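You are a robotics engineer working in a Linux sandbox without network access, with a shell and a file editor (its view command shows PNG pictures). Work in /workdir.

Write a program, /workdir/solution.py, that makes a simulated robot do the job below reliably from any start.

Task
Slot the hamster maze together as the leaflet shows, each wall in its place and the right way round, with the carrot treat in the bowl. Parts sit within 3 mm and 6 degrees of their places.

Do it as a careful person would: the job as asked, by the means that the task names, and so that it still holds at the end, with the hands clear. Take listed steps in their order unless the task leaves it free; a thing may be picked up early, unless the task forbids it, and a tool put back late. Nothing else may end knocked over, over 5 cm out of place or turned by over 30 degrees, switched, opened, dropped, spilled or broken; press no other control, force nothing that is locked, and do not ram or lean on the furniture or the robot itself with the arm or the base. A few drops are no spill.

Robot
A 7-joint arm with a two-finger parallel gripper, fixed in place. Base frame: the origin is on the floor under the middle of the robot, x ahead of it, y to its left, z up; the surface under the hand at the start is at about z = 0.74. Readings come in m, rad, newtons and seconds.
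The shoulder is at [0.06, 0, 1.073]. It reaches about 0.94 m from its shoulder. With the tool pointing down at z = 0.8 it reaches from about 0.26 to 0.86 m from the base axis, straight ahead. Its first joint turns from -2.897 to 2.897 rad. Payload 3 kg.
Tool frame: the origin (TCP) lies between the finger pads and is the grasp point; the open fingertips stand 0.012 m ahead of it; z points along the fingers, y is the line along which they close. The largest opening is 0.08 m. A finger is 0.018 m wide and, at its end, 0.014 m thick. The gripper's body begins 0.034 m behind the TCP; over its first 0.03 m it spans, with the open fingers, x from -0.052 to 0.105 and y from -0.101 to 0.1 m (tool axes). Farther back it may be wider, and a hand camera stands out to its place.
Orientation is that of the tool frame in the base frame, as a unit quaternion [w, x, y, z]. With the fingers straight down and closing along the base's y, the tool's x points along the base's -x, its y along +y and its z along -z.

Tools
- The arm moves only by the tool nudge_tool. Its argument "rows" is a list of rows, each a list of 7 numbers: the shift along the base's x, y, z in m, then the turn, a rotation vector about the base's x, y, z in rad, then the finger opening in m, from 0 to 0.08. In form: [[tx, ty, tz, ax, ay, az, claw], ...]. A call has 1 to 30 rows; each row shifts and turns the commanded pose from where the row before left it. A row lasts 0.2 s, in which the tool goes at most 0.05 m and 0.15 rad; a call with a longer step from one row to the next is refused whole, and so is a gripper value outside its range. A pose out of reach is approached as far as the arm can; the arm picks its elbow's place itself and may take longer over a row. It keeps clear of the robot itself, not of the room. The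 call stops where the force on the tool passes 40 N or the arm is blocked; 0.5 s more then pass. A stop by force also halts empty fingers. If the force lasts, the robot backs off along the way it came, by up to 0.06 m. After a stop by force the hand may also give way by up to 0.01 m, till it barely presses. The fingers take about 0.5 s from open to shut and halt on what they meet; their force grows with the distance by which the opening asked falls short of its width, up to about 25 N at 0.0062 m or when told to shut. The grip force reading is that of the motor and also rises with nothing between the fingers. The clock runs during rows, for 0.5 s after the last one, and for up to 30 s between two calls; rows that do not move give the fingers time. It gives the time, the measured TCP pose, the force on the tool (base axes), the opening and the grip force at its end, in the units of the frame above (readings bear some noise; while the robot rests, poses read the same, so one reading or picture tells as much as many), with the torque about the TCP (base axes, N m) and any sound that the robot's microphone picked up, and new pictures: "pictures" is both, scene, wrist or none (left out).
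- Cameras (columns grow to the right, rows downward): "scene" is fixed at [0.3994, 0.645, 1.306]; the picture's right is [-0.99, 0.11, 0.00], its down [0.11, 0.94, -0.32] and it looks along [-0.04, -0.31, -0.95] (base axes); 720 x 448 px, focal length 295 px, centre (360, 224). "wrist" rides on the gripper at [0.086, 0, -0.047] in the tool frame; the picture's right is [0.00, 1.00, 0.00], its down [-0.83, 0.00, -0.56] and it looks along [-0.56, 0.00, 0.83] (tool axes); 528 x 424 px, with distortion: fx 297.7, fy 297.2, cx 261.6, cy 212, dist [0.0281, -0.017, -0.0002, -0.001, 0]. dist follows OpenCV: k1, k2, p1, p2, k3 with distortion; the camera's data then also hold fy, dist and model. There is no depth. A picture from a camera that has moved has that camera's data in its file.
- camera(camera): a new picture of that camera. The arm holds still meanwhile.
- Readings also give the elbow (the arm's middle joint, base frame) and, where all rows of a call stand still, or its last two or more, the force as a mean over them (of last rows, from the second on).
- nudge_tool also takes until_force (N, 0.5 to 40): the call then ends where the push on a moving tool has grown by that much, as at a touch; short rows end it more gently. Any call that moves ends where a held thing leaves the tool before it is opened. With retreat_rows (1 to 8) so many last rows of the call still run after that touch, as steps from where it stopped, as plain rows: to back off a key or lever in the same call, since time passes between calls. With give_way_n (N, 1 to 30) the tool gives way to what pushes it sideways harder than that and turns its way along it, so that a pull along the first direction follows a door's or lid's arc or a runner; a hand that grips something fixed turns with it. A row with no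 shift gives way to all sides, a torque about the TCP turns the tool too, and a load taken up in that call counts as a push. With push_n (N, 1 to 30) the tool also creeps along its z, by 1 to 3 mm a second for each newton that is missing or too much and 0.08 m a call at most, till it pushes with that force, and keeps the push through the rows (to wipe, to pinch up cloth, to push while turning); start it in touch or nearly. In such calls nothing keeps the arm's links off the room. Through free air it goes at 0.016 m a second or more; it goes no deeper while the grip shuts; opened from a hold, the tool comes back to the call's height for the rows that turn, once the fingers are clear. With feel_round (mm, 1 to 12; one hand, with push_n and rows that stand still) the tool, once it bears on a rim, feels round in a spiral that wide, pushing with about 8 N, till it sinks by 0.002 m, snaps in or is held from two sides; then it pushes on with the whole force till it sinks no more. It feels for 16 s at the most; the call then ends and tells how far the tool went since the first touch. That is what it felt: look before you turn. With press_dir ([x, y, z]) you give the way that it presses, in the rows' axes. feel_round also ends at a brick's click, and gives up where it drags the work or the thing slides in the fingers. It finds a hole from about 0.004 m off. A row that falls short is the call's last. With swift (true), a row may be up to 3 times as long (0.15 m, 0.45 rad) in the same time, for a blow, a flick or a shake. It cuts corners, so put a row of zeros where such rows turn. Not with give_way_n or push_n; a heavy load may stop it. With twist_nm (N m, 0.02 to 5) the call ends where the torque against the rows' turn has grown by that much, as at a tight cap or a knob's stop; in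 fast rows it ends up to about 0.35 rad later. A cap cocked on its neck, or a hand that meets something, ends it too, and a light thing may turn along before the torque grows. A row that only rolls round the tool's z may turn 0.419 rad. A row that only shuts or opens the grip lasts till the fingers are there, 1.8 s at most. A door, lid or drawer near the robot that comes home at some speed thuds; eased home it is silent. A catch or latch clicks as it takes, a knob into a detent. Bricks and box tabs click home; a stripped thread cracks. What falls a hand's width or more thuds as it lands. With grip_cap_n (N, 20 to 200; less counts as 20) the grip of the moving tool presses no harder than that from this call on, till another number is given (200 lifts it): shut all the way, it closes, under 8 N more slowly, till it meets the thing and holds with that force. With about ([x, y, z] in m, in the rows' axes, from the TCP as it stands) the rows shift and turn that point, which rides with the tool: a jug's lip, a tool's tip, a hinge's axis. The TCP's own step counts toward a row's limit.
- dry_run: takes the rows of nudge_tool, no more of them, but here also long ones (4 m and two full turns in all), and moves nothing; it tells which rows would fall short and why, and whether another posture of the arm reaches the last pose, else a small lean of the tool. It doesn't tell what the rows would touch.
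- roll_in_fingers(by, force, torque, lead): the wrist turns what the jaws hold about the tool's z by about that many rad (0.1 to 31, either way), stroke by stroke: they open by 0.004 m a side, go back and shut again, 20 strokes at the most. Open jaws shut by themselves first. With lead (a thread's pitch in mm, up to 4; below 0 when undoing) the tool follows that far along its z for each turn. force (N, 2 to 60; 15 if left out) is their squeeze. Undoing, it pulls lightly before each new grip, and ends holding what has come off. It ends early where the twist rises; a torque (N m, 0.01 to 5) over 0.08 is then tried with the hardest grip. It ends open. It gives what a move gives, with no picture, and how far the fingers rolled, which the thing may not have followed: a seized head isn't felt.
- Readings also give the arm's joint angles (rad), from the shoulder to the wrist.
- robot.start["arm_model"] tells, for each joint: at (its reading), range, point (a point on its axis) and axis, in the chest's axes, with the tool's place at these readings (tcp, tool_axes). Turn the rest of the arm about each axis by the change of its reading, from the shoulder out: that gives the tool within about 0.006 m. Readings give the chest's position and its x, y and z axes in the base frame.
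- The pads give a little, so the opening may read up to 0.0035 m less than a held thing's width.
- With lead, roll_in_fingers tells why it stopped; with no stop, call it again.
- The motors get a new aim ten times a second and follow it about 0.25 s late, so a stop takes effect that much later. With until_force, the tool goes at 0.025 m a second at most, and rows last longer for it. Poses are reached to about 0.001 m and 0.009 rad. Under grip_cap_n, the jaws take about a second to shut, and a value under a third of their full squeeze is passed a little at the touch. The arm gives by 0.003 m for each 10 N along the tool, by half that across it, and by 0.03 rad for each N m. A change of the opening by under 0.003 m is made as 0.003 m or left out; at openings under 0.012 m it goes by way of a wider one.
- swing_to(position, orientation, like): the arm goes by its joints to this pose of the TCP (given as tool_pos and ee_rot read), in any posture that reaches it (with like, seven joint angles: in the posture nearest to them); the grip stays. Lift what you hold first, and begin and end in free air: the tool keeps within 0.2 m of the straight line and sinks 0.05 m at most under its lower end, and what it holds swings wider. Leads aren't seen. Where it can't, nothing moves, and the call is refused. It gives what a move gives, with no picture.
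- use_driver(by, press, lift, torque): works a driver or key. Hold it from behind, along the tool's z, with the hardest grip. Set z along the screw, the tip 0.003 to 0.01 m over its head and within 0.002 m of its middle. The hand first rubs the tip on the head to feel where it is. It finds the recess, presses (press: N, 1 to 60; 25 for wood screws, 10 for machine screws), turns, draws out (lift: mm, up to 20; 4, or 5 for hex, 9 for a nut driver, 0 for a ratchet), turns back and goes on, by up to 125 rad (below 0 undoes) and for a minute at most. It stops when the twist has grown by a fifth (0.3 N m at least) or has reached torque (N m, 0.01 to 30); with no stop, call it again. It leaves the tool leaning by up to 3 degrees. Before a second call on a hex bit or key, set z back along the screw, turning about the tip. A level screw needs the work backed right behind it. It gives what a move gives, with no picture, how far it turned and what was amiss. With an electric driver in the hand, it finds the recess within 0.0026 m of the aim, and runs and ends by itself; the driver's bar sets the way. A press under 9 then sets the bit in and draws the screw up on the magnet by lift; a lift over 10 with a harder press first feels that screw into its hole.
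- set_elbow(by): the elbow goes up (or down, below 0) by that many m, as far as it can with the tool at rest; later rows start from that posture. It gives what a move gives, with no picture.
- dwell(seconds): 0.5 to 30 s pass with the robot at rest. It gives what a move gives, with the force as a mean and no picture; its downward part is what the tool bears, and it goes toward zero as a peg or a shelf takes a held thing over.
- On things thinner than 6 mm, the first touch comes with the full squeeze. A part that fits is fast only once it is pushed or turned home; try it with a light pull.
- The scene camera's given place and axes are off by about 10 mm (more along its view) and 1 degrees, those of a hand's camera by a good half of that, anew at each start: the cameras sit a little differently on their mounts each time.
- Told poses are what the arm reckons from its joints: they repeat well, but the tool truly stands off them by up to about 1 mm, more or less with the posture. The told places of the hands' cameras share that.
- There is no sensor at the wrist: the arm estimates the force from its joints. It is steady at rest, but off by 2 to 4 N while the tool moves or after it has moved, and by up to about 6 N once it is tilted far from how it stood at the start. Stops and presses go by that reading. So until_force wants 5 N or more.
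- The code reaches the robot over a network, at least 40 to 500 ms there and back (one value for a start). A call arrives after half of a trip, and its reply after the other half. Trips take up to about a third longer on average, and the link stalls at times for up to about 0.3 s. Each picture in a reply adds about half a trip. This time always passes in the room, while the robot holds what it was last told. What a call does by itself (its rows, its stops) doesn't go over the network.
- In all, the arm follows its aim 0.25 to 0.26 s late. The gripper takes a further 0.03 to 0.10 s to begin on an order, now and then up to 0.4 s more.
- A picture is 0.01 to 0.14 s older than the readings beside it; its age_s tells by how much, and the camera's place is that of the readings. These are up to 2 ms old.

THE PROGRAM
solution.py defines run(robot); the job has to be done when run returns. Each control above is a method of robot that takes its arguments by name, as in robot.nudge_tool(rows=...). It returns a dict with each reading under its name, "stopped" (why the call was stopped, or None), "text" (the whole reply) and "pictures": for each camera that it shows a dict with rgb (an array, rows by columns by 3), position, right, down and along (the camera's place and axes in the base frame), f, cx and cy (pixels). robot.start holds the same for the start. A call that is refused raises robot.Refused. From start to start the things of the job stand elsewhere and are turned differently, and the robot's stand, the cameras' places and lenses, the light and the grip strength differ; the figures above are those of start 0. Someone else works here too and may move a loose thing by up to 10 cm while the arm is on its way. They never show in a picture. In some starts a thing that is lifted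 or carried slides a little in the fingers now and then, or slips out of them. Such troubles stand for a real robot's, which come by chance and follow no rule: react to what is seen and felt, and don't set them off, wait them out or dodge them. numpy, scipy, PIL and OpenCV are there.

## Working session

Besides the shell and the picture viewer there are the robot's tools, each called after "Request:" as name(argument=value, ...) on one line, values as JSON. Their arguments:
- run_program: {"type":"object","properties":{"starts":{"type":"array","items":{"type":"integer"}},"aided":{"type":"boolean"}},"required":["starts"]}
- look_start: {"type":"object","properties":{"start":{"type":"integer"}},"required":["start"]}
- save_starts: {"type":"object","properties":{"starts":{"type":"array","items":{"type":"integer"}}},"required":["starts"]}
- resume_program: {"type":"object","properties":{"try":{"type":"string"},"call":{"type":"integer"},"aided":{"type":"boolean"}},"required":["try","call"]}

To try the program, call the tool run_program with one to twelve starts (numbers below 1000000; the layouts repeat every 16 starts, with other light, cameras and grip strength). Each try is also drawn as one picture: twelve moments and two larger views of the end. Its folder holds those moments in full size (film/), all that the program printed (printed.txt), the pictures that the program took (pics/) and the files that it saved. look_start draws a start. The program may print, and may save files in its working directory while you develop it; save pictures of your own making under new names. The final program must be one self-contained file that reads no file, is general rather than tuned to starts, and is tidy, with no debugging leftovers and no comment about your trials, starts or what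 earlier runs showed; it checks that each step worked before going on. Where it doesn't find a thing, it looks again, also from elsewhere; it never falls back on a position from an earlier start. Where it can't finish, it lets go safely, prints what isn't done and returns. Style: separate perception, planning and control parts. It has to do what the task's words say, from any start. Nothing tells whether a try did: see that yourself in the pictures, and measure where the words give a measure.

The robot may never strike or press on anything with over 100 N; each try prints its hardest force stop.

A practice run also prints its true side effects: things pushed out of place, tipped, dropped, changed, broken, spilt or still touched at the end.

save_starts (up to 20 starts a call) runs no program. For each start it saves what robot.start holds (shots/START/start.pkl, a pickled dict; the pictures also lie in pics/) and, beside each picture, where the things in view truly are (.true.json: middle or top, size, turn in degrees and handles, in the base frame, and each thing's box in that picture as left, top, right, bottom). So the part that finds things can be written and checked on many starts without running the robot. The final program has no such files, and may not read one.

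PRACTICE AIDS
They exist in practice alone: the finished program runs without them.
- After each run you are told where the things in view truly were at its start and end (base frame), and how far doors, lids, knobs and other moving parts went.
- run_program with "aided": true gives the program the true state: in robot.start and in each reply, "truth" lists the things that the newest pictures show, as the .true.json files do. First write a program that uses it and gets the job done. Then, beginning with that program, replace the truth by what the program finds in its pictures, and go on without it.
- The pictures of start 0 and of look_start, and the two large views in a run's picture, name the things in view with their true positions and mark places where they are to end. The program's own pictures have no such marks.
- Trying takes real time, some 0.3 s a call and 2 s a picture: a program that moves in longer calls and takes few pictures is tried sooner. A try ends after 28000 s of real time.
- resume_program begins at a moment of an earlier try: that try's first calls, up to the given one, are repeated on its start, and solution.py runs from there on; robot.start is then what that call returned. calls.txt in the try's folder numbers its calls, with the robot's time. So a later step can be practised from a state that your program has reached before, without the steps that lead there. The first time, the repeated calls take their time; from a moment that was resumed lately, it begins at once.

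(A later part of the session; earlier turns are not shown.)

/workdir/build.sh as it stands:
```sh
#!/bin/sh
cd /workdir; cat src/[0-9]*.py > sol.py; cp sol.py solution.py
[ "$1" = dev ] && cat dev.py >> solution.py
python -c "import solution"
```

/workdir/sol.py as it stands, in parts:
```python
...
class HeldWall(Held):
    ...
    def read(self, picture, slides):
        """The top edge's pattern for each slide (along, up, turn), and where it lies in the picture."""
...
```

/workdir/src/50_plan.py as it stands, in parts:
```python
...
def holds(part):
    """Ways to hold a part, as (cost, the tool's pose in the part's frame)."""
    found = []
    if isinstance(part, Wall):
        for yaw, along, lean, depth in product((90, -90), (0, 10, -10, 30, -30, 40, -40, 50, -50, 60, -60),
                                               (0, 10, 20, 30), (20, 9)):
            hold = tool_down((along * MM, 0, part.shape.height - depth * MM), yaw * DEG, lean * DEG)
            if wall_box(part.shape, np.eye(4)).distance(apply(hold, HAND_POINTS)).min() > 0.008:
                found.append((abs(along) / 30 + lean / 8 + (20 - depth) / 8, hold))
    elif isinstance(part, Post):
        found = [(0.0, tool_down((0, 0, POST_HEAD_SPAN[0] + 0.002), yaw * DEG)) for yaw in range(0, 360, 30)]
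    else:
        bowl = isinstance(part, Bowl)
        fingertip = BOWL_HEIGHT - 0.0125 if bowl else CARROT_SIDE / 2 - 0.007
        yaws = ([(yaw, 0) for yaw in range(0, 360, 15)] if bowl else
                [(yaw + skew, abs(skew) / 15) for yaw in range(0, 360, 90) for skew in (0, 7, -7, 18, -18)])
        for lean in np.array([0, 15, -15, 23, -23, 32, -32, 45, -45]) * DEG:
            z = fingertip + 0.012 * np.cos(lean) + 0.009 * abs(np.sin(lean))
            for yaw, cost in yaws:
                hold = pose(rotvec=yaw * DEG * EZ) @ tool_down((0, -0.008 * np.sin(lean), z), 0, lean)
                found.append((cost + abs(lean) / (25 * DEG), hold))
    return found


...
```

```bash
cd /workdir && cat src/70_job.py dev.py dev_look.py
```

```text
# ----------------------------------------------------------------------------------------------
# The job
# ----------------------------------------------------------------------------------------------

FLOOR_VIEWS = [viewpoint((0, -0.02, 0), 0.30, 0, -10 * DEG), viewpoint((0.11, -0.04, 0), 0.27, 0, -25 * DEG),
               viewpoint((-0.11, -0.04, 0), 0.27, 0, -25 * DEG), viewpoint((0, -0.02, 0), 0.22, 90 * DEG),
               viewpoint((0, -0.02, 0), 0.22, -45 * DEG)]
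RACK_VIEWS = {LONG: camera_at((-0.303, -0.09, 0.235)), CROSS: camera_at((0.14, 0.0, 0.195), -90 * DEG)}
OVERVIEWS = {shape: [viewpoint((x, 0.01, 0), 0.40, 0, lean * DEG, swing * DEG) for lean, swing in ((-3, 16), (-22, -16))]
             for shape, x in ((LONG, -0.15), (CROSS, 0.13))}
SEARCH_PLACES = np.array([(x, y, BOARD_Z) for y in (-0.15, 0.05) for x in (-0.22, 0.17, 0.0, -0.42, 0.38)])
ATTEMPTS = 12


class Job:
    def __init__(self, robot):
        self.start = robot.start
        self.arm, self.reach = Arm(robot), Reach(robot.start)
        self.parts, self.done = leaflet_parts(), []
        self.survey = self.held = self.before = None
        self.latest = {}
        for kind, frames in ((self.walls(LONG), RACKS[LONG]), (self.walls(CROSS), RACKS[CROSS]), (self.posts(), POST_STANDS)):
            for part, frame in zip(kind, frames):
                part.frame = frame

    def walls(self, shape):
        return [part for part in self.parts if isinstance(part, Wall) and part.shape is shape]

    def posts(self):
        return [part for part in self.parts if isinstance(part, Post)]

    def others(self, part=None):
        return [box for other in self.parts if other is not part and other.frame is not None
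                for box in other.boxes(other.frame)]

    def obstacles(self, part=None):
        return fixed_boxes() + self.others(part)

    # Getting about

    def travel(self, goal):
        """Goes up, across and down to a pose, over everything on the board."""
        arm, part = self.arm, self.held and self.held.part
        load = part.boxes(self.held.in_hand) if part else []
        height = travel_height([arm.aim] + self.reach.route(arm.aim, goal, 0.015), arm.opening, load, self.obstacles(part))
        start, end = (at_height(tool, max(height, tool[2, 3])) for tool in (arm.aim, goal))
        stopped = arm.move(start, *self.reach.route(start, end), goal, rest=2)
        if stopped:
            raise Trouble(f"the arm was stopped on its way ({stopped})")
        arm.raise_elbow()

    def go_to_look(self, tools):
        """Goes to the first of these poses that can be reached, or near it."""
        for tool in tools:
            tool = self.reach.easy(tool)
            if tool is not None:
                return self.travel(at_height(tool, max(tool[2, 3], travel_height([tool], self.arm.opening, [], self.obstacles()))))
        raise Trouble("a place to look from is out of reach")

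    def look(self, part=None):
        return self.survey.sighted(self.survey.view(self.arm.look(), self.others(part)))

    def look_at(self, point, distance, yaw, part=None, swing=0.0):
        """A view of a point, with the wrist near a given yaw, from where nothing known is in the way if that can be."""
        tools = [viewpoint(point, distance, yaw + turn * DEG, lean * DEG, swing)
                 for lean in (0, -24) for turn in (0, 30, -30, 60, -60, 90, -90)]
        around = point + 0.01 * np.array([EX, -EX, EY, -EY])
        self.go_to_look(sorted(tools, key=lambda tool: hidden(self.others(part), tool @ MOUNT, around).sum()))
        return self.look(part)

    def look_twice(self, part, distance):
        point, yaw = apply(part.frame, part.middle), yaw_of(self.arm.aim)
        return [self.look_at(point, distance, yaw, part, swing * DEG) for swing in (-20, 20)]

    def overview(self, wall):
        """Two views of a wall's rack and of the maze, each time from the same places."""
        views = []
        for tool in OVERVIEWS[wall.shape]:
            self.go_to_look([tool])
            views.append(self.survey.view(self.arm.look(), self.others(wall)))
        self.latest = {wall.shape: views}
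        move = self.survey.follow_floor(views)
        for part in self.done:
            part.frame = move @ part.frame
        return [self.survey.sighted(view) for view in views]

    # Finding things

    def set_board(self, board):
        self.arm.frame = self.reach.board = board

    def find_maze_floor(self):
        arm = self.arm
        self.set_board(find_board([Picture(self.start["pictures"][name], arm.gap) for name in ("scene", "wrist")], arm.tool))
        pictures = []
        for tool in FLOOR_VIEWS:
            self.go_to_look([tool, FLOOR_VIEWS[0]])
            pictures.append(arm.look())
            if len(pictures) == 1:
                board, likeness = match_floor(pictures[0], arm.frame)
                self.set_board(board)
        self.survey = Survey(pictures, arm.frame, self.others())
        self.set_board(self.survey.board)

    def read_rack(self, shape):
        """Tells which wall stands where in a rack, and which way round."""
        self.go_to_look([RACK_VIEWS[shape]])
        view = self.look()
        walls, slots = self.walls(shape), RACKS[shape]
        colours = np.array([wall_colour(view, shape, slot) for slot in slots])
        misfit = np.linalg.norm(np.array([PAINTS[wall.colour] for wall in walls])[:, None] - colours, axis=2)
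        for wall, k in zip(walls, linear_sum_assignment(misfit)[1]):
            wall.frame = slots[k]
        for wall in walls:
            view.blockers = self.others(wall) + finger_boxes(view.tool, view.picture.gap, 0.001)
            frame, share = place_in_slot([view], shape, wall.frame)
            wall.frame = right_way_round(wall, view, frame)

    def read_stands(self):
        """Tells which post is in which stand."""
        self.go_to_look([viewpoint(np.mean([stand[:3, 3] for stand in POST_STANDS], axis=0) + 0.066 * EZ, 0.22)])
        view = self.look()
        redness = [hues(view.colours(apply(stand, POST_HEAD_Z * EZ))[0])[0] for stand in POST_STANDS]
        for post in self.posts():
            post.frame = POST_STANDS[(np.argmax if post.colour == "red" else np.argmin)(redness)]

    def find_small(self, part, near):
        """Looks for a bowl, a carrot or a fallen post, first near a point and then all over the board."""
        locate = {Bowl: locate_bowl, Carrot: locate_carrot, Post: locate_post}[type(part)]
        for place in sorted(SEARCH_PLACES, key=lambda place: np.linalg.norm(place - near)):
            self.go_to_look([viewpoint(place, 0.3)])
            first = self.look(part)
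            for spot in spots(part, first)[:3]:
                views = [first] + [self.look_at(spot, 0.18, 30 * DEG, part, swing * DEG) for swing in (-15, 15)]
                frame, share = locate(part, views, spot)
                if share > 0.4:
                    return frame
        return None

    def find_wall(self, wall, near):
        return None

    def find(self, part):
        """Finds a part again, beginning where it was last seen."""
        last, part.frame = part.frame, None
        near = SEARCH_PLACES[int(isinstance(part, Carrot))] if last is None else apply(last, part.middle)
        part.frame = self.find_wall(part, near) if isinstance(part, Wall) else self.find_small(part, near)
        if part.frame is None:
            raise Trouble(f"the {part.name} was not found")

    def check(self, part):
        """Looks whether a part is where it was left, and notes its pose. Returns whether it is."""
        if isinstance(part, Carrot):
            bowl = self.parts[0]
            return carrot_in_bowl(part, self.look_at(part.frame[:3, 3], 0.16, yaw_of(self.arm.aim), part), bowl.frame)
        views = self.overview(part) if isinstance(part, Wall) else self.look_twice(part, 0.17)
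        frame, share = confirm(part, views, part.frame)
        if share > 0.25:
            part.frame = frame
        return share > 0.25

    # Moving a part

    def take(self, part, hold):
        arm, self.latest = self.arm, {}
        arm.opening = open_width(part)
        self.travel(shifted(part.frame @ hold, 0.042 * EZ))
        if not isinstance(part, Wall):
            view = self.survey.view(arm.look(), self.others(part))
            if view.shows(box_points(part.boxes(part.frame)[-1], 0.005)).mean() > 0.8:
                frame, share = fit_pose(cues_of(part, [view]), [part.frame], (0.001, 0.001, 0.0003, 0, 0, 0), part.middle)
                if share < 0.3:
                    raise Trouble(f"the {part.name} is no longer where it was")
                part.frame = frame
                arm.move(shifted(frame @ hold, 0.030 * EZ), rest=0)
        if arm.lower((part.frame @ hold)[2, 3], pace=0.01):
            raise Trouble(f"the fingers met something at the {part.name}")
        arm.grip(0.0)
        if not part.width / 2 < arm.gap < part.width + 0.007:
            raise Trouble(f"the {part.name} is not in the fingers")
        part.rest = part.frame
        self.held = follow(part, self.survey.view(arm.look(), []))
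        arm.move(shifted(arm.aim, 0.015 * EZ), pace=0.008, rest=0)

    def sight_load(self):
        """Where the held part is now."""
        part = self.held.part
        if self.arm.gap < part.width / 2:
            raise Trouble("it slipped out of the fingers")
        view = self.survey.view(self.arm.look(), self.others(part))
        if not self.held.measure(view):
            raise Trouble("it slid in the fingers")
        frame = view.tool @ self.held.in_hand
        view.blockers += part.boxes(frame)
        over_floor = ground_level(frame[:3, 3]) == 0
        part.frame = self.survey.sighted(view, floor=over_floor, rails=not over_floor).tool @ self.held.in_hand
        return part.frame

    def bring(self, target, rounds):
        """Moves the held part to a pose, by sight."""
        arm = self.arm
        for _ in range(rounds):
            frame = self.sight_load()
            shift, turn = difference(target, frame)
            if np.abs(shift[:2]).max() < 0.0003 and np.abs(turn).max() < 0.15 * DEG and abs(shift[2]) < 0.002:
                break
            if arm.move(shifted(turned(arm.aim, turn, frame[:3, 3]), shift), pace=0.015, rest=2, until_force=12):
                raise Trouble("it met something on its way")

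    def work_in(self, goal, toward):
        """Rubs the held part to and fro on the rim of its place, under a light push, so that it drops in."""
        tool, middle = self.arm.aim, goal[:3, 3]
        steps = [(0, 1.5, 0), (0.5, -1.5, 0), (1, 0, 0.5), (1, 0, -0.5), (1, 1, 0), (1, -1, 0), (1, 0, 0)]
        if not isinstance(self.held.part, Wall):
            toward, steps = 1.5 * MM, [(0, 1.5, 0), (1, 0, 0), (0, -1.5, 0), (-1, 0, 0), (0, 1, 0), (0, 0, 0)]
        poses = [shifted(turned(tool, yaw * DEG * EZ, middle), goal[:3, :2] @ (along * toward, across * MM))
                 for along, across, yaw in steps]
        self.arm.rub(poses, 4.0)

    def seat(self, goal, entry):
        """Sets the held part, from above, into a place that it enters by `entry`."""
        arm, part = self.arm, self.held.part
        hover, bias = shifted(goal, (entry + 0.004) * EZ), 0.0
        for offset in np.array([(0, 0), (0, 0), (0, 0.7), (0, -0.7), (1, 0), (-1, 0)]) * MM:
            self.bring(hover @ pose((offset[0] + bias, offset[1], 0)), 3)
            seated = (goal @ inverse(self.held.in_hand))[2, 3]
            if isinstance(part, Carrot):
                arm.lower(seated)
                return
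            if entry < 0.02 or not arm.lower(seated + 0.008, 5.0):
                arm.lower(seated - 0.004, 5.0, pace=0.002)
            if isinstance(part, Wall):
                pitch = (inverse(goal) @ self.sight_load())[0, 2]
                if abs(pitch) > 0.5 * DEG or part.frame[2, 3] > goal[2, 3] + 0.002:
                    toward = np.sign(pitch) * (abs(pitch) > 0.4 * DEG)
                    bias += toward * 0.7 * MM
                    self.work_in(goal, toward * 0.0035)
                    pitch = (inverse(goal) @ self.sight_load())[0, 2]
                if abs(pitch) < 0.8 * DEG and part.frame[2, 3] < goal[2, 3] + 0.0025:
                    return
            else:
                if isinstance(part, Bowl) and arm.tool[2, 3] > seated + 0.003:
                    self.work_in(goal, 0.0)
                if arm.tool[2, 3] < seated + entry / 2:
                    return
            arm.move(at_height(arm.aim, seated + entry + 0.008), pace=0.01, rest=2)
        raise Trouble(f"the {part.name} does not go into its place")

    def carry_over(self, goal, height):
        self.travel(shifted(goal, (height + SLIDE + 0.012) * EZ) @ inverse(self.held.in_hand))

    def release(self, frame):
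        arm, self.held.part.frame, self.held = self.arm, frame, None
        arm.grip(arm.gap + 0.009)
        arm.move(shifted(arm.aim, 0.04 * EZ), pace=0.01, rest=0)

    def plan_home(self, part):
        candidates = [(cost, hold) for cost, hold in holds(part) if not isinstance(part, Wall) or shows_top_edge(hold)]
        return plan_carry(part, candidates, homes(part, self.survey.floor), self.obstacles(part), self.reach)

    def carry_home(self, part, hold, goal):
        self.take(part, hold)
        goal = min(homes(part, self.survey.floor),
                   key=lambda home: np.linalg.norm(difference(home @ inverse(self.held.in_hand), goal @ hold)[1]))
        self.carry_over(goal, part.entry)
        self.seat(goal, part.entry)
        self.release(goal)

    def handy_slots(self, wall):
        """The free rack slots, first those from which a wall can be carried home."""
        def cost(slot):
            wall.frame = slot
            return (self.plan_home(wall) is None, np.linalg.norm(slot[:2, 3]))

        frame = wall.frame
        slots = sorted(free_slots(wall, self.others(wall)), key=cost)
        wall.frame = frame
        return slots

    def rack(self):
        """Stands the held wall in the rack. It is first pressed on a rail, which sets it level in the fingers."""
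        arm, wall, depth = self.arm, self.held.part, RAIL_Z - BOARD_Z
        hold = inverse(self.held.in_hand)
        for slot in self.handy_slots(wall):
            if strain(slot @ hold, wall.width + 0.009, self.obstacles(wall), self.reach) < np.inf:
                break
        else:
            raise Trouble(f"no slot can be reached with the {wall.name}")
        on_rail = slot @ pose((0, np.mean(RAIL_SIDES), depth))
        self.carry_over(on_rail, 0.02)
        arm.lower((on_rail @ hold)[2, 3] - 0.012, 6.0)
        arm.press(10.0)
        view = self.survey.view(arm.look(), [])
        wall.frame = on_rail
        self.held = follow(wall, view)
        arm.move(shifted(arm.aim, 0.008 * EZ), pace=0.008, rest=2)
        self.seat(slot, depth)
        self.release(slot)
        frame, share = place_in_slot(self.look_twice(wall, 0.24), wall.shape, slot)
        if share < 0.3:
            raise Trouble(f"the {wall.name} does not stand in its slot")
        wall.frame = frame

    def set_down(self):
        """Lowers the held part where it is until it rests on something, and lets go."""
        arm = self.arm
        arm.lower((at_height(self.held.part.home, TABLE_Z) @ inverse(self.held.in_hand))[2, 3], 5.0)
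        self.release(arm.tool @ self.held.in_hand)

    def let_go(self):
        """Frees the hand after a mishap. Returns whether the part's place is known afterwards."""
        arm, part = self.arm, self.held and self.held.part
        try:
            if part and arm.gap > part.width / 2:
                if isinstance(part, Wall):
                    self.rack()
                    return True
                self.carry_over(part.rest, part.entry)
                self.set_down()
        except Trouble as trouble:
            print(f"{part.name}: {trouble}")
            if self.held and arm.gap > part.width / 2:
                self.set_down()
        if self.held:
            part.frame, self.held = arm.tool @ self.held.in_hand, None
        arm.grip(min(arm.gap + 0.012, 0.08))
        arm.move(at_height(arm.aim, max(arm.aim[2, 3], 0.16)))
        return False

    def advance(self, part):
        """Takes one step toward bringing a part home. Returns whether its place is known afterwards."""
        if isinstance(part, Wall) and slot_of(part) is None:
            return self.rescue(part)
        plan = self.plan_home(part)
        if plan:
            self.carry_home(part, *plan)
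            return self.check(part)
        if isinstance(part, Wall):
            plan = plan_carry(part, holds(part), self.handy_slots(part)[:1], self.obstacles(part), self.reach)
        if not plan:
            raise Trouble(f"the {part.name} can't be reached")
        self.take(part, plan[0])
        self.rack()
        return True

    def fit(self, part):
        """Brings a part home, whatever happens to it on the way. Returns whether it is there."""
        if isinstance(part, Wall):
            self.before = self.latest.get(part.shape) or self.overview(part)
        known = part.frame is not None
        for _ in range(ATTEMPTS):
            try:
                if not known:
                    self.find(part)
                if at_home(part, self.survey.floor):
                    return True
                known = self.advance(part)
            except Trouble as trouble:
                print(f"{part.name}: {trouble}")
                known = self.let_go()
                if part.frame is None:
                    break
        return False

    def prepare(self):
        self.find_maze_floor()
        for shape in (CROSS, LONG):
            self.read_rack(shape)
        self.read_stands()

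    def build(self):
        self.prepare()
        for part in self.parts:
            if part not in self.done:
                if not self.fit(part):
                    break
                self.done.append(part)
        self.go_to_look(FLOOR_VIEWS)


def run(robot):
    job = Job(robot)
    try:
        job.build()
    except Trouble as trouble:
        print(trouble)
    for part in job.parts:
        if part not in job.done:
            print(f"Not done: the {part.name} is not in its place.")


# ---- development log (not part of the final program)
import pickle as _pickle, time as _time, base64 as _b64, traceback as _tb
np.set_printoptions(precision=1, suppress=True, linewidth=190)
_BEFORE = [None]; _LAST = [0]; _STATE = {}; _RESUME = None; _LOG = []; _JOB = [None]; _N = [0]; _TXT = []; _TRUTH = {}; _SUM = []
_print = print
def _log(*a): _TXT.append(' '.join(str(x) for x in a))
def print(*a): _log('>>', *a); _print(f'#{_N[0]}', *a)
def _r(T, ref=None):
    d, r = difference(T, np.eye(4) if ref is None else ref); return f"{d*1000} {r/DEG}"
def _truth(part):
    arm = _JOB[0].arm; reply = arm.robot.last
    c = [t for t in reply.get('truth') or [] if all(w in t['name'] for w in part.name.split()) and 'centre' in t]
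    if not c or part.frame is None: return ''
    ref = apply(part.frame, part.middle)
    t = min(c, key=lambda t: np.linalg.norm(apply(inverse(arm.frame), t['centre']) - ref))
    return f"TRUE c{apply(inverse(arm.frame), t['centre'])*1000} yaw {t['yaw']-np.arctan2(arm.frame[1,0],arm.frame[0,0])/DEG:.0f} tilt {t['tilt']} z{(np.array(t['foot_top_z'])-.765)*1000}"
def _p(part, frame=None):
    frame = part.frame if frame is None else frame
    if frame is None: return 'None'
    return f"c{apply(frame, part.middle)*1000} yaw {np.arctan2(frame[1,0],frame[0,0])/DEG:.1f} roll {np.arctan2(frame[2,1],frame[2,2])/DEG:.1f} pitch {-np.arcsin(frame[2,0])/DEG:.1f}"
class _Robot:
    def __init__(self, robot):
        self._r = robot; self.start = robot.start; self.last = {}; self.Refused = robot.Refused
        if _RESUME: self.start = {**_pickle.loads(_b64.b64decode(_RESUME))['start'], **robot.start}
    def __getattr__(self, name):
        f = getattr(self._r, name)
        def call(**k):
            job = _JOB[0]
            _STATE[_N[0]] = dict(frames=[(p.frame, p.rest, p in job.done) for p in job.parts], held=job.held is not None, floor=job.survey and job.survey.floor, before=_BEFORE[0])
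            rep = f(**k); _N[0] += 1
            if name == 'camera':
                self.last = rep
                d = {c: {**p, 'rgb': cv2.imencode('.png', np.asarray(p['rgb'], np.uint8))[1]} for c, p in rep['pictures'].items()}
                _LOG.append(dict(n=_N[0], pictures=d, truth=rep.get('truth'), gap=job.arm.gap, held=job.held and (job.held.part.name, job.held.in_hand), frames=[(p.name, p.frame) for p in job.parts], floor=job.survey and job.survey.floor))
                _LAST[0] = len(_LOG) - 1
            elif name != 'dry_run':
                A = job.arm; T = inverse(A.frame) @ tool_pose(rep)
                extra = [l[:100] for l in rep['text'].split('\n') if 'sound' in l or 'hear' in l or 'reach' in l]
                _log(f"   #{_N[0]} {name[:5]} t{rep['clock']:.0f} at{T[:3,3]*1000} off{_r(T, A.aim)} F{A.frame[:3,:3].T@rep['contact_force']} gap {rep['finger_gap']*1000:.1f} q3 {rep['joint angles'][2]:.2f}", ('TOUCH' if 'changed by as much' in (rep['stopped'] or '') else (rep['stopped'] or '').replace('stopped in ','')[:45]), *extra)
            return rep
        return call
def _wrap(cls, name, after=None, before=None):
    f = cls[name] if isinstance(cls, dict) else getattr(cls, name)
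    def g(self, *a, **k):
        if before: before(self, *a, **k)
        r = f(self, *a, **k)
        if after: after(self, r, *a, **k)
        return r
    if isinstance(cls, dict): cls[name] = g
    else: setattr(cls, name, g)
def _after_measure(self, r, view): _log(f"  pic{len(_LOG)-1} measure {self.share:.2f} {r} slid {_r(self.in_hand, self.gripped)}")
_wrap(HeldRound, 'measure', _after_measure); _wrap(HeldWall, 'measure', _after_measure)
_wrap(Job, 'sight_load', lambda self, r: _log('  sight', _p(self.held.part), _truth(self.held.part)))
def _before_fit(self, part): _log(f'== {part.name} (call {_N[0]})'); _SUM.append(_N[0])
_wrap(Job, 'overview', lambda self, r, wall: _log(f' overview pics {len(_LOG)-2} {len(_LOG)-1}'))
_wrap(Job, 'fit', before=_before_fit)
_wrap(Job, 'take', before=lambda self, part, hold: _log(f" take {_p(part)} hold {hold[:3,3]*1000} lean {np.arcsin(-hold[2,0])/DEG:.0f}", _truth(part)))
_wrap(Job, 'find', lambda self, r, part: _log(f" found pic{len(_LOG)-1} {_p(part)}", _truth(part)))
_wrap(globals(), 'confirm', lambda part, r, *a: _log(f" confirm pic{len(_LOG)-1} {part.name} {r[1]:.2f} {_p(part, r[0])}", _truth(part)))
for _f in ('locate_bowl', 'locate_carrot', 'locate_post'):
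    _wrap(globals(), _f, lambda part, r, *a: _log(f" locate pic{len(_LOG)-1} {r[1]:.2f} {_p(part, r[0])}"))
_wrap(globals(), 'carrot_in_bowl', lambda part, r, *a: _log(f" carrot in bowl pic{len(_LOG)-1} {r}", _truth(part)))
_wrap(Job, 'find_maze_floor', lambda self, r: _log('board', _r(self.survey.board), 'quality', round(self.survey.quality, 2), 'mount', _r(self.survey.mount, MOUNT)))
_wrap(Job, 'read_rack', lambda self, r, shape: _log('rack', [(w.colour, np.round(w.frame[:2, 3] * 1000, 1).tolist(), round(np.arctan2(w.frame[1,0], w.frame[0,0]) / DEG)) for w in self.walls(shape)]))
def _init(self, r, robot):
    _JOB[0] = self
    if _RESUME:
        st = _pickle.loads(_b64.b64decode(_RESUME)); _N[0] = st['call']
        self.survey = Survey.__new__(Survey); self.survey.__dict__.update(st['survey']); self.set_board(self.survey.board)
        for p, (f, rest, d) in zip(self.parts, st['frames']):
            p.frame, p.rest = f, rest
            if d: self.done.append(p)
        self.prepare = lambda: None
_wrap(Job, '__init__', _init)
_wrap(Survey, 'follow_floor', lambda self, r, views: np.allclose(r, np.eye(4)) or _log(' floor moved', _r(self.floor)))
_wrap(globals(), 'place_in_slot', lambda views, r, *a: _log(f" in slot pic{len(_LOG)-1} {r[1]:.2f} {r[0][:3,3]*1000}"))
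_wrap(Job, 'rack', before=lambda self: _log(' rack'))
_run = run
def run(robot):
    t0 = _time.time()
    try: _run(_Robot(robot))
    except Exception: print(_tb.format_exc()[-700:])
    finally:
        sv = _JOB[0].survey
        _pickle.dump(dict(start={k: _JOB[0].start[k] for k in ('arm_model', 'chest position')}, log=_LOG, state=_STATE, survey=sv and dict(board=sv.board, mount=sv.mount, edge_bias=sv.edge_bias)), open('log.pkl', 'wb'))
        open('log.txt', 'w').write('\n'.join(_TXT) + '\n')
        _print('calls', np.diff(_SUM + [_N[0]]).tolist(), 'pics', len(_LOG), 'real', round(_time.time() - t0))
def _look_round(self, wall, near):
    self.overview(wall)
    reply = self.arm.robot.last
    c = [apply(inverse(self.arm.frame), t['centre']) for t in reply.get('truth') or [] if wall.name in t['name']]
    c = [p for p in c if all(np.linalg.norm(apply(o.frame, o.middle) - p) > .01 for o in self.parts if o.frame is not None)] or [near]
    for yaw, lean, swing in ((0, -25, 0), (0, -10, 25), (0, -10, -25), (90, 0, 0), (-90, 0, 0)):
        try:
            self.go_to_look([viewpoint(c[0], .27, yaw * DEG, lean * DEG, swing * DEG)]); self.look(wall)
        except Trouble as t: _log(t)
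    _log('looked round, pics', len(_LOG) - 7, len(_LOG) - 1, c[0] * 1000)
    return None
Job.find_wall = _look_round
```

```bash
cd /workdir && cat tl.py t_plan.py mkres.py; ls runs
```

```text
import pickle,json,glob,time,sys,numpy as np
from sol import *
from PIL import Image
np.set_printoptions(precision=2,suppress=True,linewidth=170)
LAY={0:(-127,-614,-45),1:(-127,-714,-45),2:(-127,-564,-90),3:(-177,-664,-45),4:(-277,-664,-45),5:(-227,-664,-45),6:(-227,-664,-45),7:(-177,-664,-45),8:(-227,-664,-45),9:(-127,-614,-45),10:(-177,-614,-45),11:(-127,-614,-45),12:(-127,-664,-45),13:(-77,-614,-90),14:(-227,-614,-45),15:(-127,-614,-45)}
def trueboard(i):
    x,y,a=LAY[i%16]; return pose((0,0,.765),a*DEG*EZ)@pose((-x*MM,-y*MM,0))
def err(T,ref=np.eye(4)):
    d,r=difference(inverse(ref)@T,np.eye(4)); return np.r_[d*1000,r/DEG]
class Run:
    def __init__(s,name):
        s.dir=glob.glob(f'/workdir/runs/{name}*')[0]; d=pickle.load(open(s.dir+'/log.pkl','rb')); s.log=d['log']
        s.sv=Survey.__new__(Survey); s.sv.floor=np.eye(4); s.sv.__dict__.update(d['survey']); s.start=int(s.dir.split('start')[-1].split('_')[0])
    def pic(s,k):
        e=s.log[k]; p=dict(list(e['pictures'].values())[0]); p['rgb']=cv2.imdecode(p['rgb'],1); return Picture(p,e['gap'])
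    def parts(s,k):
        P=leaflet_parts()
        for p,(n,f) in zip(P,s.log[k]['frames']): p.frame=f
        return P
    def view(s,k,but=None):
        P=s.parts(k); return s.sv.view(s.pic(k),[b for i,p in enumerate(P) if p.frame is not None and i!=but for b in p.boxes(p.frame)])
    def truth(s,k,name):
        return [dict(t,c=apply(inverse(s.sv.board),t['centre'])*1000) for t in s.log[k]['truth'] or [] if name in t['name']]
def sheet(ims,out='v/a.png',cols=3,scale=1):
    ims=[cv2.resize(np.clip(i,0,255).astype(np.uint8),None,fx=scale,fy=scale,interpolation=cv2.INTER_CUBIC if scale>1 else cv2.INTER_AREA) for i in ims]
    h=max(i.shape[0] for i in ims); w=max(i.shape[1] for i in ims); M=np.zeros((h*(-(-len(ims)//cols)),w*min(cols,len(ims)),3),np.uint8)
    for k,i in enumerate(ims): M[k//cols*h:k//cols*h+i.shape[0],k%cols*w:k%cols*w+i.shape[1]]=i if i.ndim==3 else i[...,None]
    Image.fromarray(M).save(out)
def dots(view,pts,im=None,col=(255,0,255),scale=1):
    im=cv2.resize(view.picture.rgb,None,fx=scale,fy=scale,interpolation=cv2.INTER_CUBIC) if im is None else im
    for x,y in (view.picture.project(view.eye,pts)+.5)*scale-.5:
        if 0<=x<im.shape[1]-1 and 0<=y<im.shape[0]-1: im[int(round(y)),int(round(x))]=col
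    return im
from tl import *
class Rb: pass
for i in map(int,sys.argv[1:]):
    s=pickle.load(open(f'shots/{i}/start.pkl','rb')); B=trueboard(i); rb=Rb(); rb.start=s; J=Job(rb); J.set_board(B); J.survey=Rb(); J.survey.floor=np.eye(4)
    T=[t for c in('scene','wrist') for j in (i,i+16) for f in glob.glob(f'shots/{j}/pics/000_{c}.true.json') for t in json.load(open(f))['things']]
    parts=J.parts; by=-45 if LAY[i%16][2]==-45 else -90
    for p,f in zip(parts[2:],[RACKS[LONG][k] for k in(0,2,1,3)]+[RACKS[CROSS][k] for k in (0,3,1,4,2)]+POST_STANDS[::-1]): p.frame=f
    parts[0].frame=parts[0].home; parts[1].frame=parts[1].home
    out=[]; t0=time.time(); yaw=lambda k:round(np.arctan2(-k[1,1],-k[0,1])/DEG)
    def txt(p,r):
        k=p.frame@r[0]; g=r[1]@r[0]
        return f'y{yaw(k)}>{yaw(g)} l{round(np.arcsin(-r[0][2,0])/DEG)}'+(f' o{round(r[0][0,3]*1000)} d{round((p.shape.height-r[0][2,3])*1000)}' if isinstance(p,Wall) else '')
    for p in parts[2:]:
        r=J.plan_home(p); o=p.name[:3]+':'
        if r is None:
            r=plan_carry(p,holds(p),J.handy_slots(p)[:1],J.obstacles(p),J.reach)
            if r is not None: o+='STAGE '+txt(p,r)+f' to {r[1][0,3]} '; p.frame=r[1]; r=J.plan_home(p)
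        out.append(o+('NONE' if r is None else txt(p,r))); p.frame=p.home
    print(i,' | '.join(out),round(time.time()-t0,1))
"""mkres.py TRY CALL [extra.py] [done=n]: dev build that resumes from a logged state."""
import sys,pickle,base64,glob,os
os.system('./build.sh dev')
d=glob.glob(f'runs/{sys.argv[1]}*')[0]; call=int(sys.argv[2]); L=pickle.load(open(d+'/log.pkl','rb'))
st=L['state'][call]
blob=base64.b64encode(pickle.dumps(dict(call=call,survey=L['survey'],frames=st['frames'],start=L['start']))).decode()
s=open('solution.py').read()+f"\n_RESUME = {blob!r}\n"
if len(sys.argv)>3: s+=open(sys.argv[3]).read()
open('solution.py','w').write(s); print(os.path.basename(d),[int(x[1]) for x in st['frames']])
002_start7
003_start2
004_start2
005_start13
007_start18
007_start3
007_start4
008_start15
009_start0
010_start1
010_start2
010_start3
010_start4
010_start5
010_start6
010_start7
010_start8
011_start10
011_start11
011_start12
011_start14
011_start3
011_start4
011_start5
011_start9
```

```bash
cd /workdir && python - <<'E'
import re
s=open('src/50_plan.py').read()
s=s.replace("(0, 10, -10, 30, -30, 40, -40, 50, -50, 60, -60),\n                                               (0, 10, 20, 30), (20, 9)):","(0, 5, -5, 10, -10, 30, -30, 40, -40, 50, -50, 60, -60),\n                                               (0, 10, 20, 30), (20, 11)):")
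open('src/50_plan.py','w').write(s)
E
./build.sh && python t_plan.py 0 3 4 5 11 13
```

```text
0 blu:y90>90 l0 o40 d20 | bro:y90>90 l0 o0 d20 | gre:y90>90 l0 o0 d20 | yel:y90>90 l0 o0 d20 | whi:y0>0 l0 o-5 d20 | red:y0>0 l0 o0 d20 | bro:y0>0 l0 o-5 d20 | bro:y0>0 l0 o0 d20 | pin:y0>0 l0 o0 d20 | red:y60>30 l0 | gre:y90>45 l0 1.2
3 blu:y90>90 l0 o40 d20 | bro:y90>90 l0 o0 d20 | gre:y90>90 l0 o0 d20 | yel:y90>90 l0 o0 d20 | whi:y0>0 l0 o-5 d20 | red:y0>0 l0 o0 d20 | bro:y0>0 l0 o-5 d20 | bro:y0>0 l0 o-50 d20 | pin:y0>0 l0 o0 d20 | red:y60>15 l0 | gre:y60>45 l0 1.6
4 blu:y90>90 l0 o40 d20 | bro:y90>90 l0 o0 d20 | gre:y90>90 l0 o0 d20 | yel:y90>90 l0 o0 d20 | whi:y0>0 l0 o-5 d20 | red:STAGE y0>0 l10 o-60 d20 to 0.185 y0>0 l0 o-5 d20 | bro:y0>0 l0 o-5 d20 | bro:STAGE y0>0 l20 o-50 d11 to 0.185 y0>0 l0 o-5 d20 | pin:y0>0 l0 o-50 d20 | red:y60>15 l0 | gre:y60>30 l0 18.9
5 blu:y90>90 l0 o40 d20 | bro:y90>90 l0 o0 d20 | gre:y90>90 l0 o0 d20 | yel:y90>90 l0 o0 d20 | whi:y0>0 l0 o-5 d20 | red:y0>0 l0 o-50 d20 | bro:y0>0 l0 o-5 d20 | bro:y0>0 l0 o-60 d20 | pin:y0>0 l0 o-5 d20 | red:y60>15 l0 | gre:y60>45 l0 2.8
11 blu:y90>90 l0 o40 d20 | bro:y90>90 l0 o0 d20 | gre:y90>90 l0 o0 d20 | yel:y90>90 l0 o0 d20 | whi:y0>0 l0 o-5 d20 | red:y0>0 l0 o0 d20 | bro:y0>0 l0 o-5 d20 | bro:y0>0 l0 o0 d20 | pin:y0>0 l0 o0 d20 | red:y60>30 l0 | gre:y90>45 l0 1.3
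13 blu:y90>90 l0 o40 d20 | bro:y90>90 l0 o0 d20 | gre:y90>90 l0 o0 d20 | yel:y90>90 l0 o0 d20 | whi:y0>0 l0 o-5 d20 | red:y0>0 l0 o0 d20 | bro:y0>0 l0 o-5 d20 | bro:y0>0 l0 o0 d20 | pin:y0>0 l0 o0 d20 | red:y60>30 l0 | gre:y90>45 l0 1.3
```

```bash
cd /workdir
./build.sh dev && cat dev_look.py >> solution.py && python -c "import solution"
```

```text
(no output)
```

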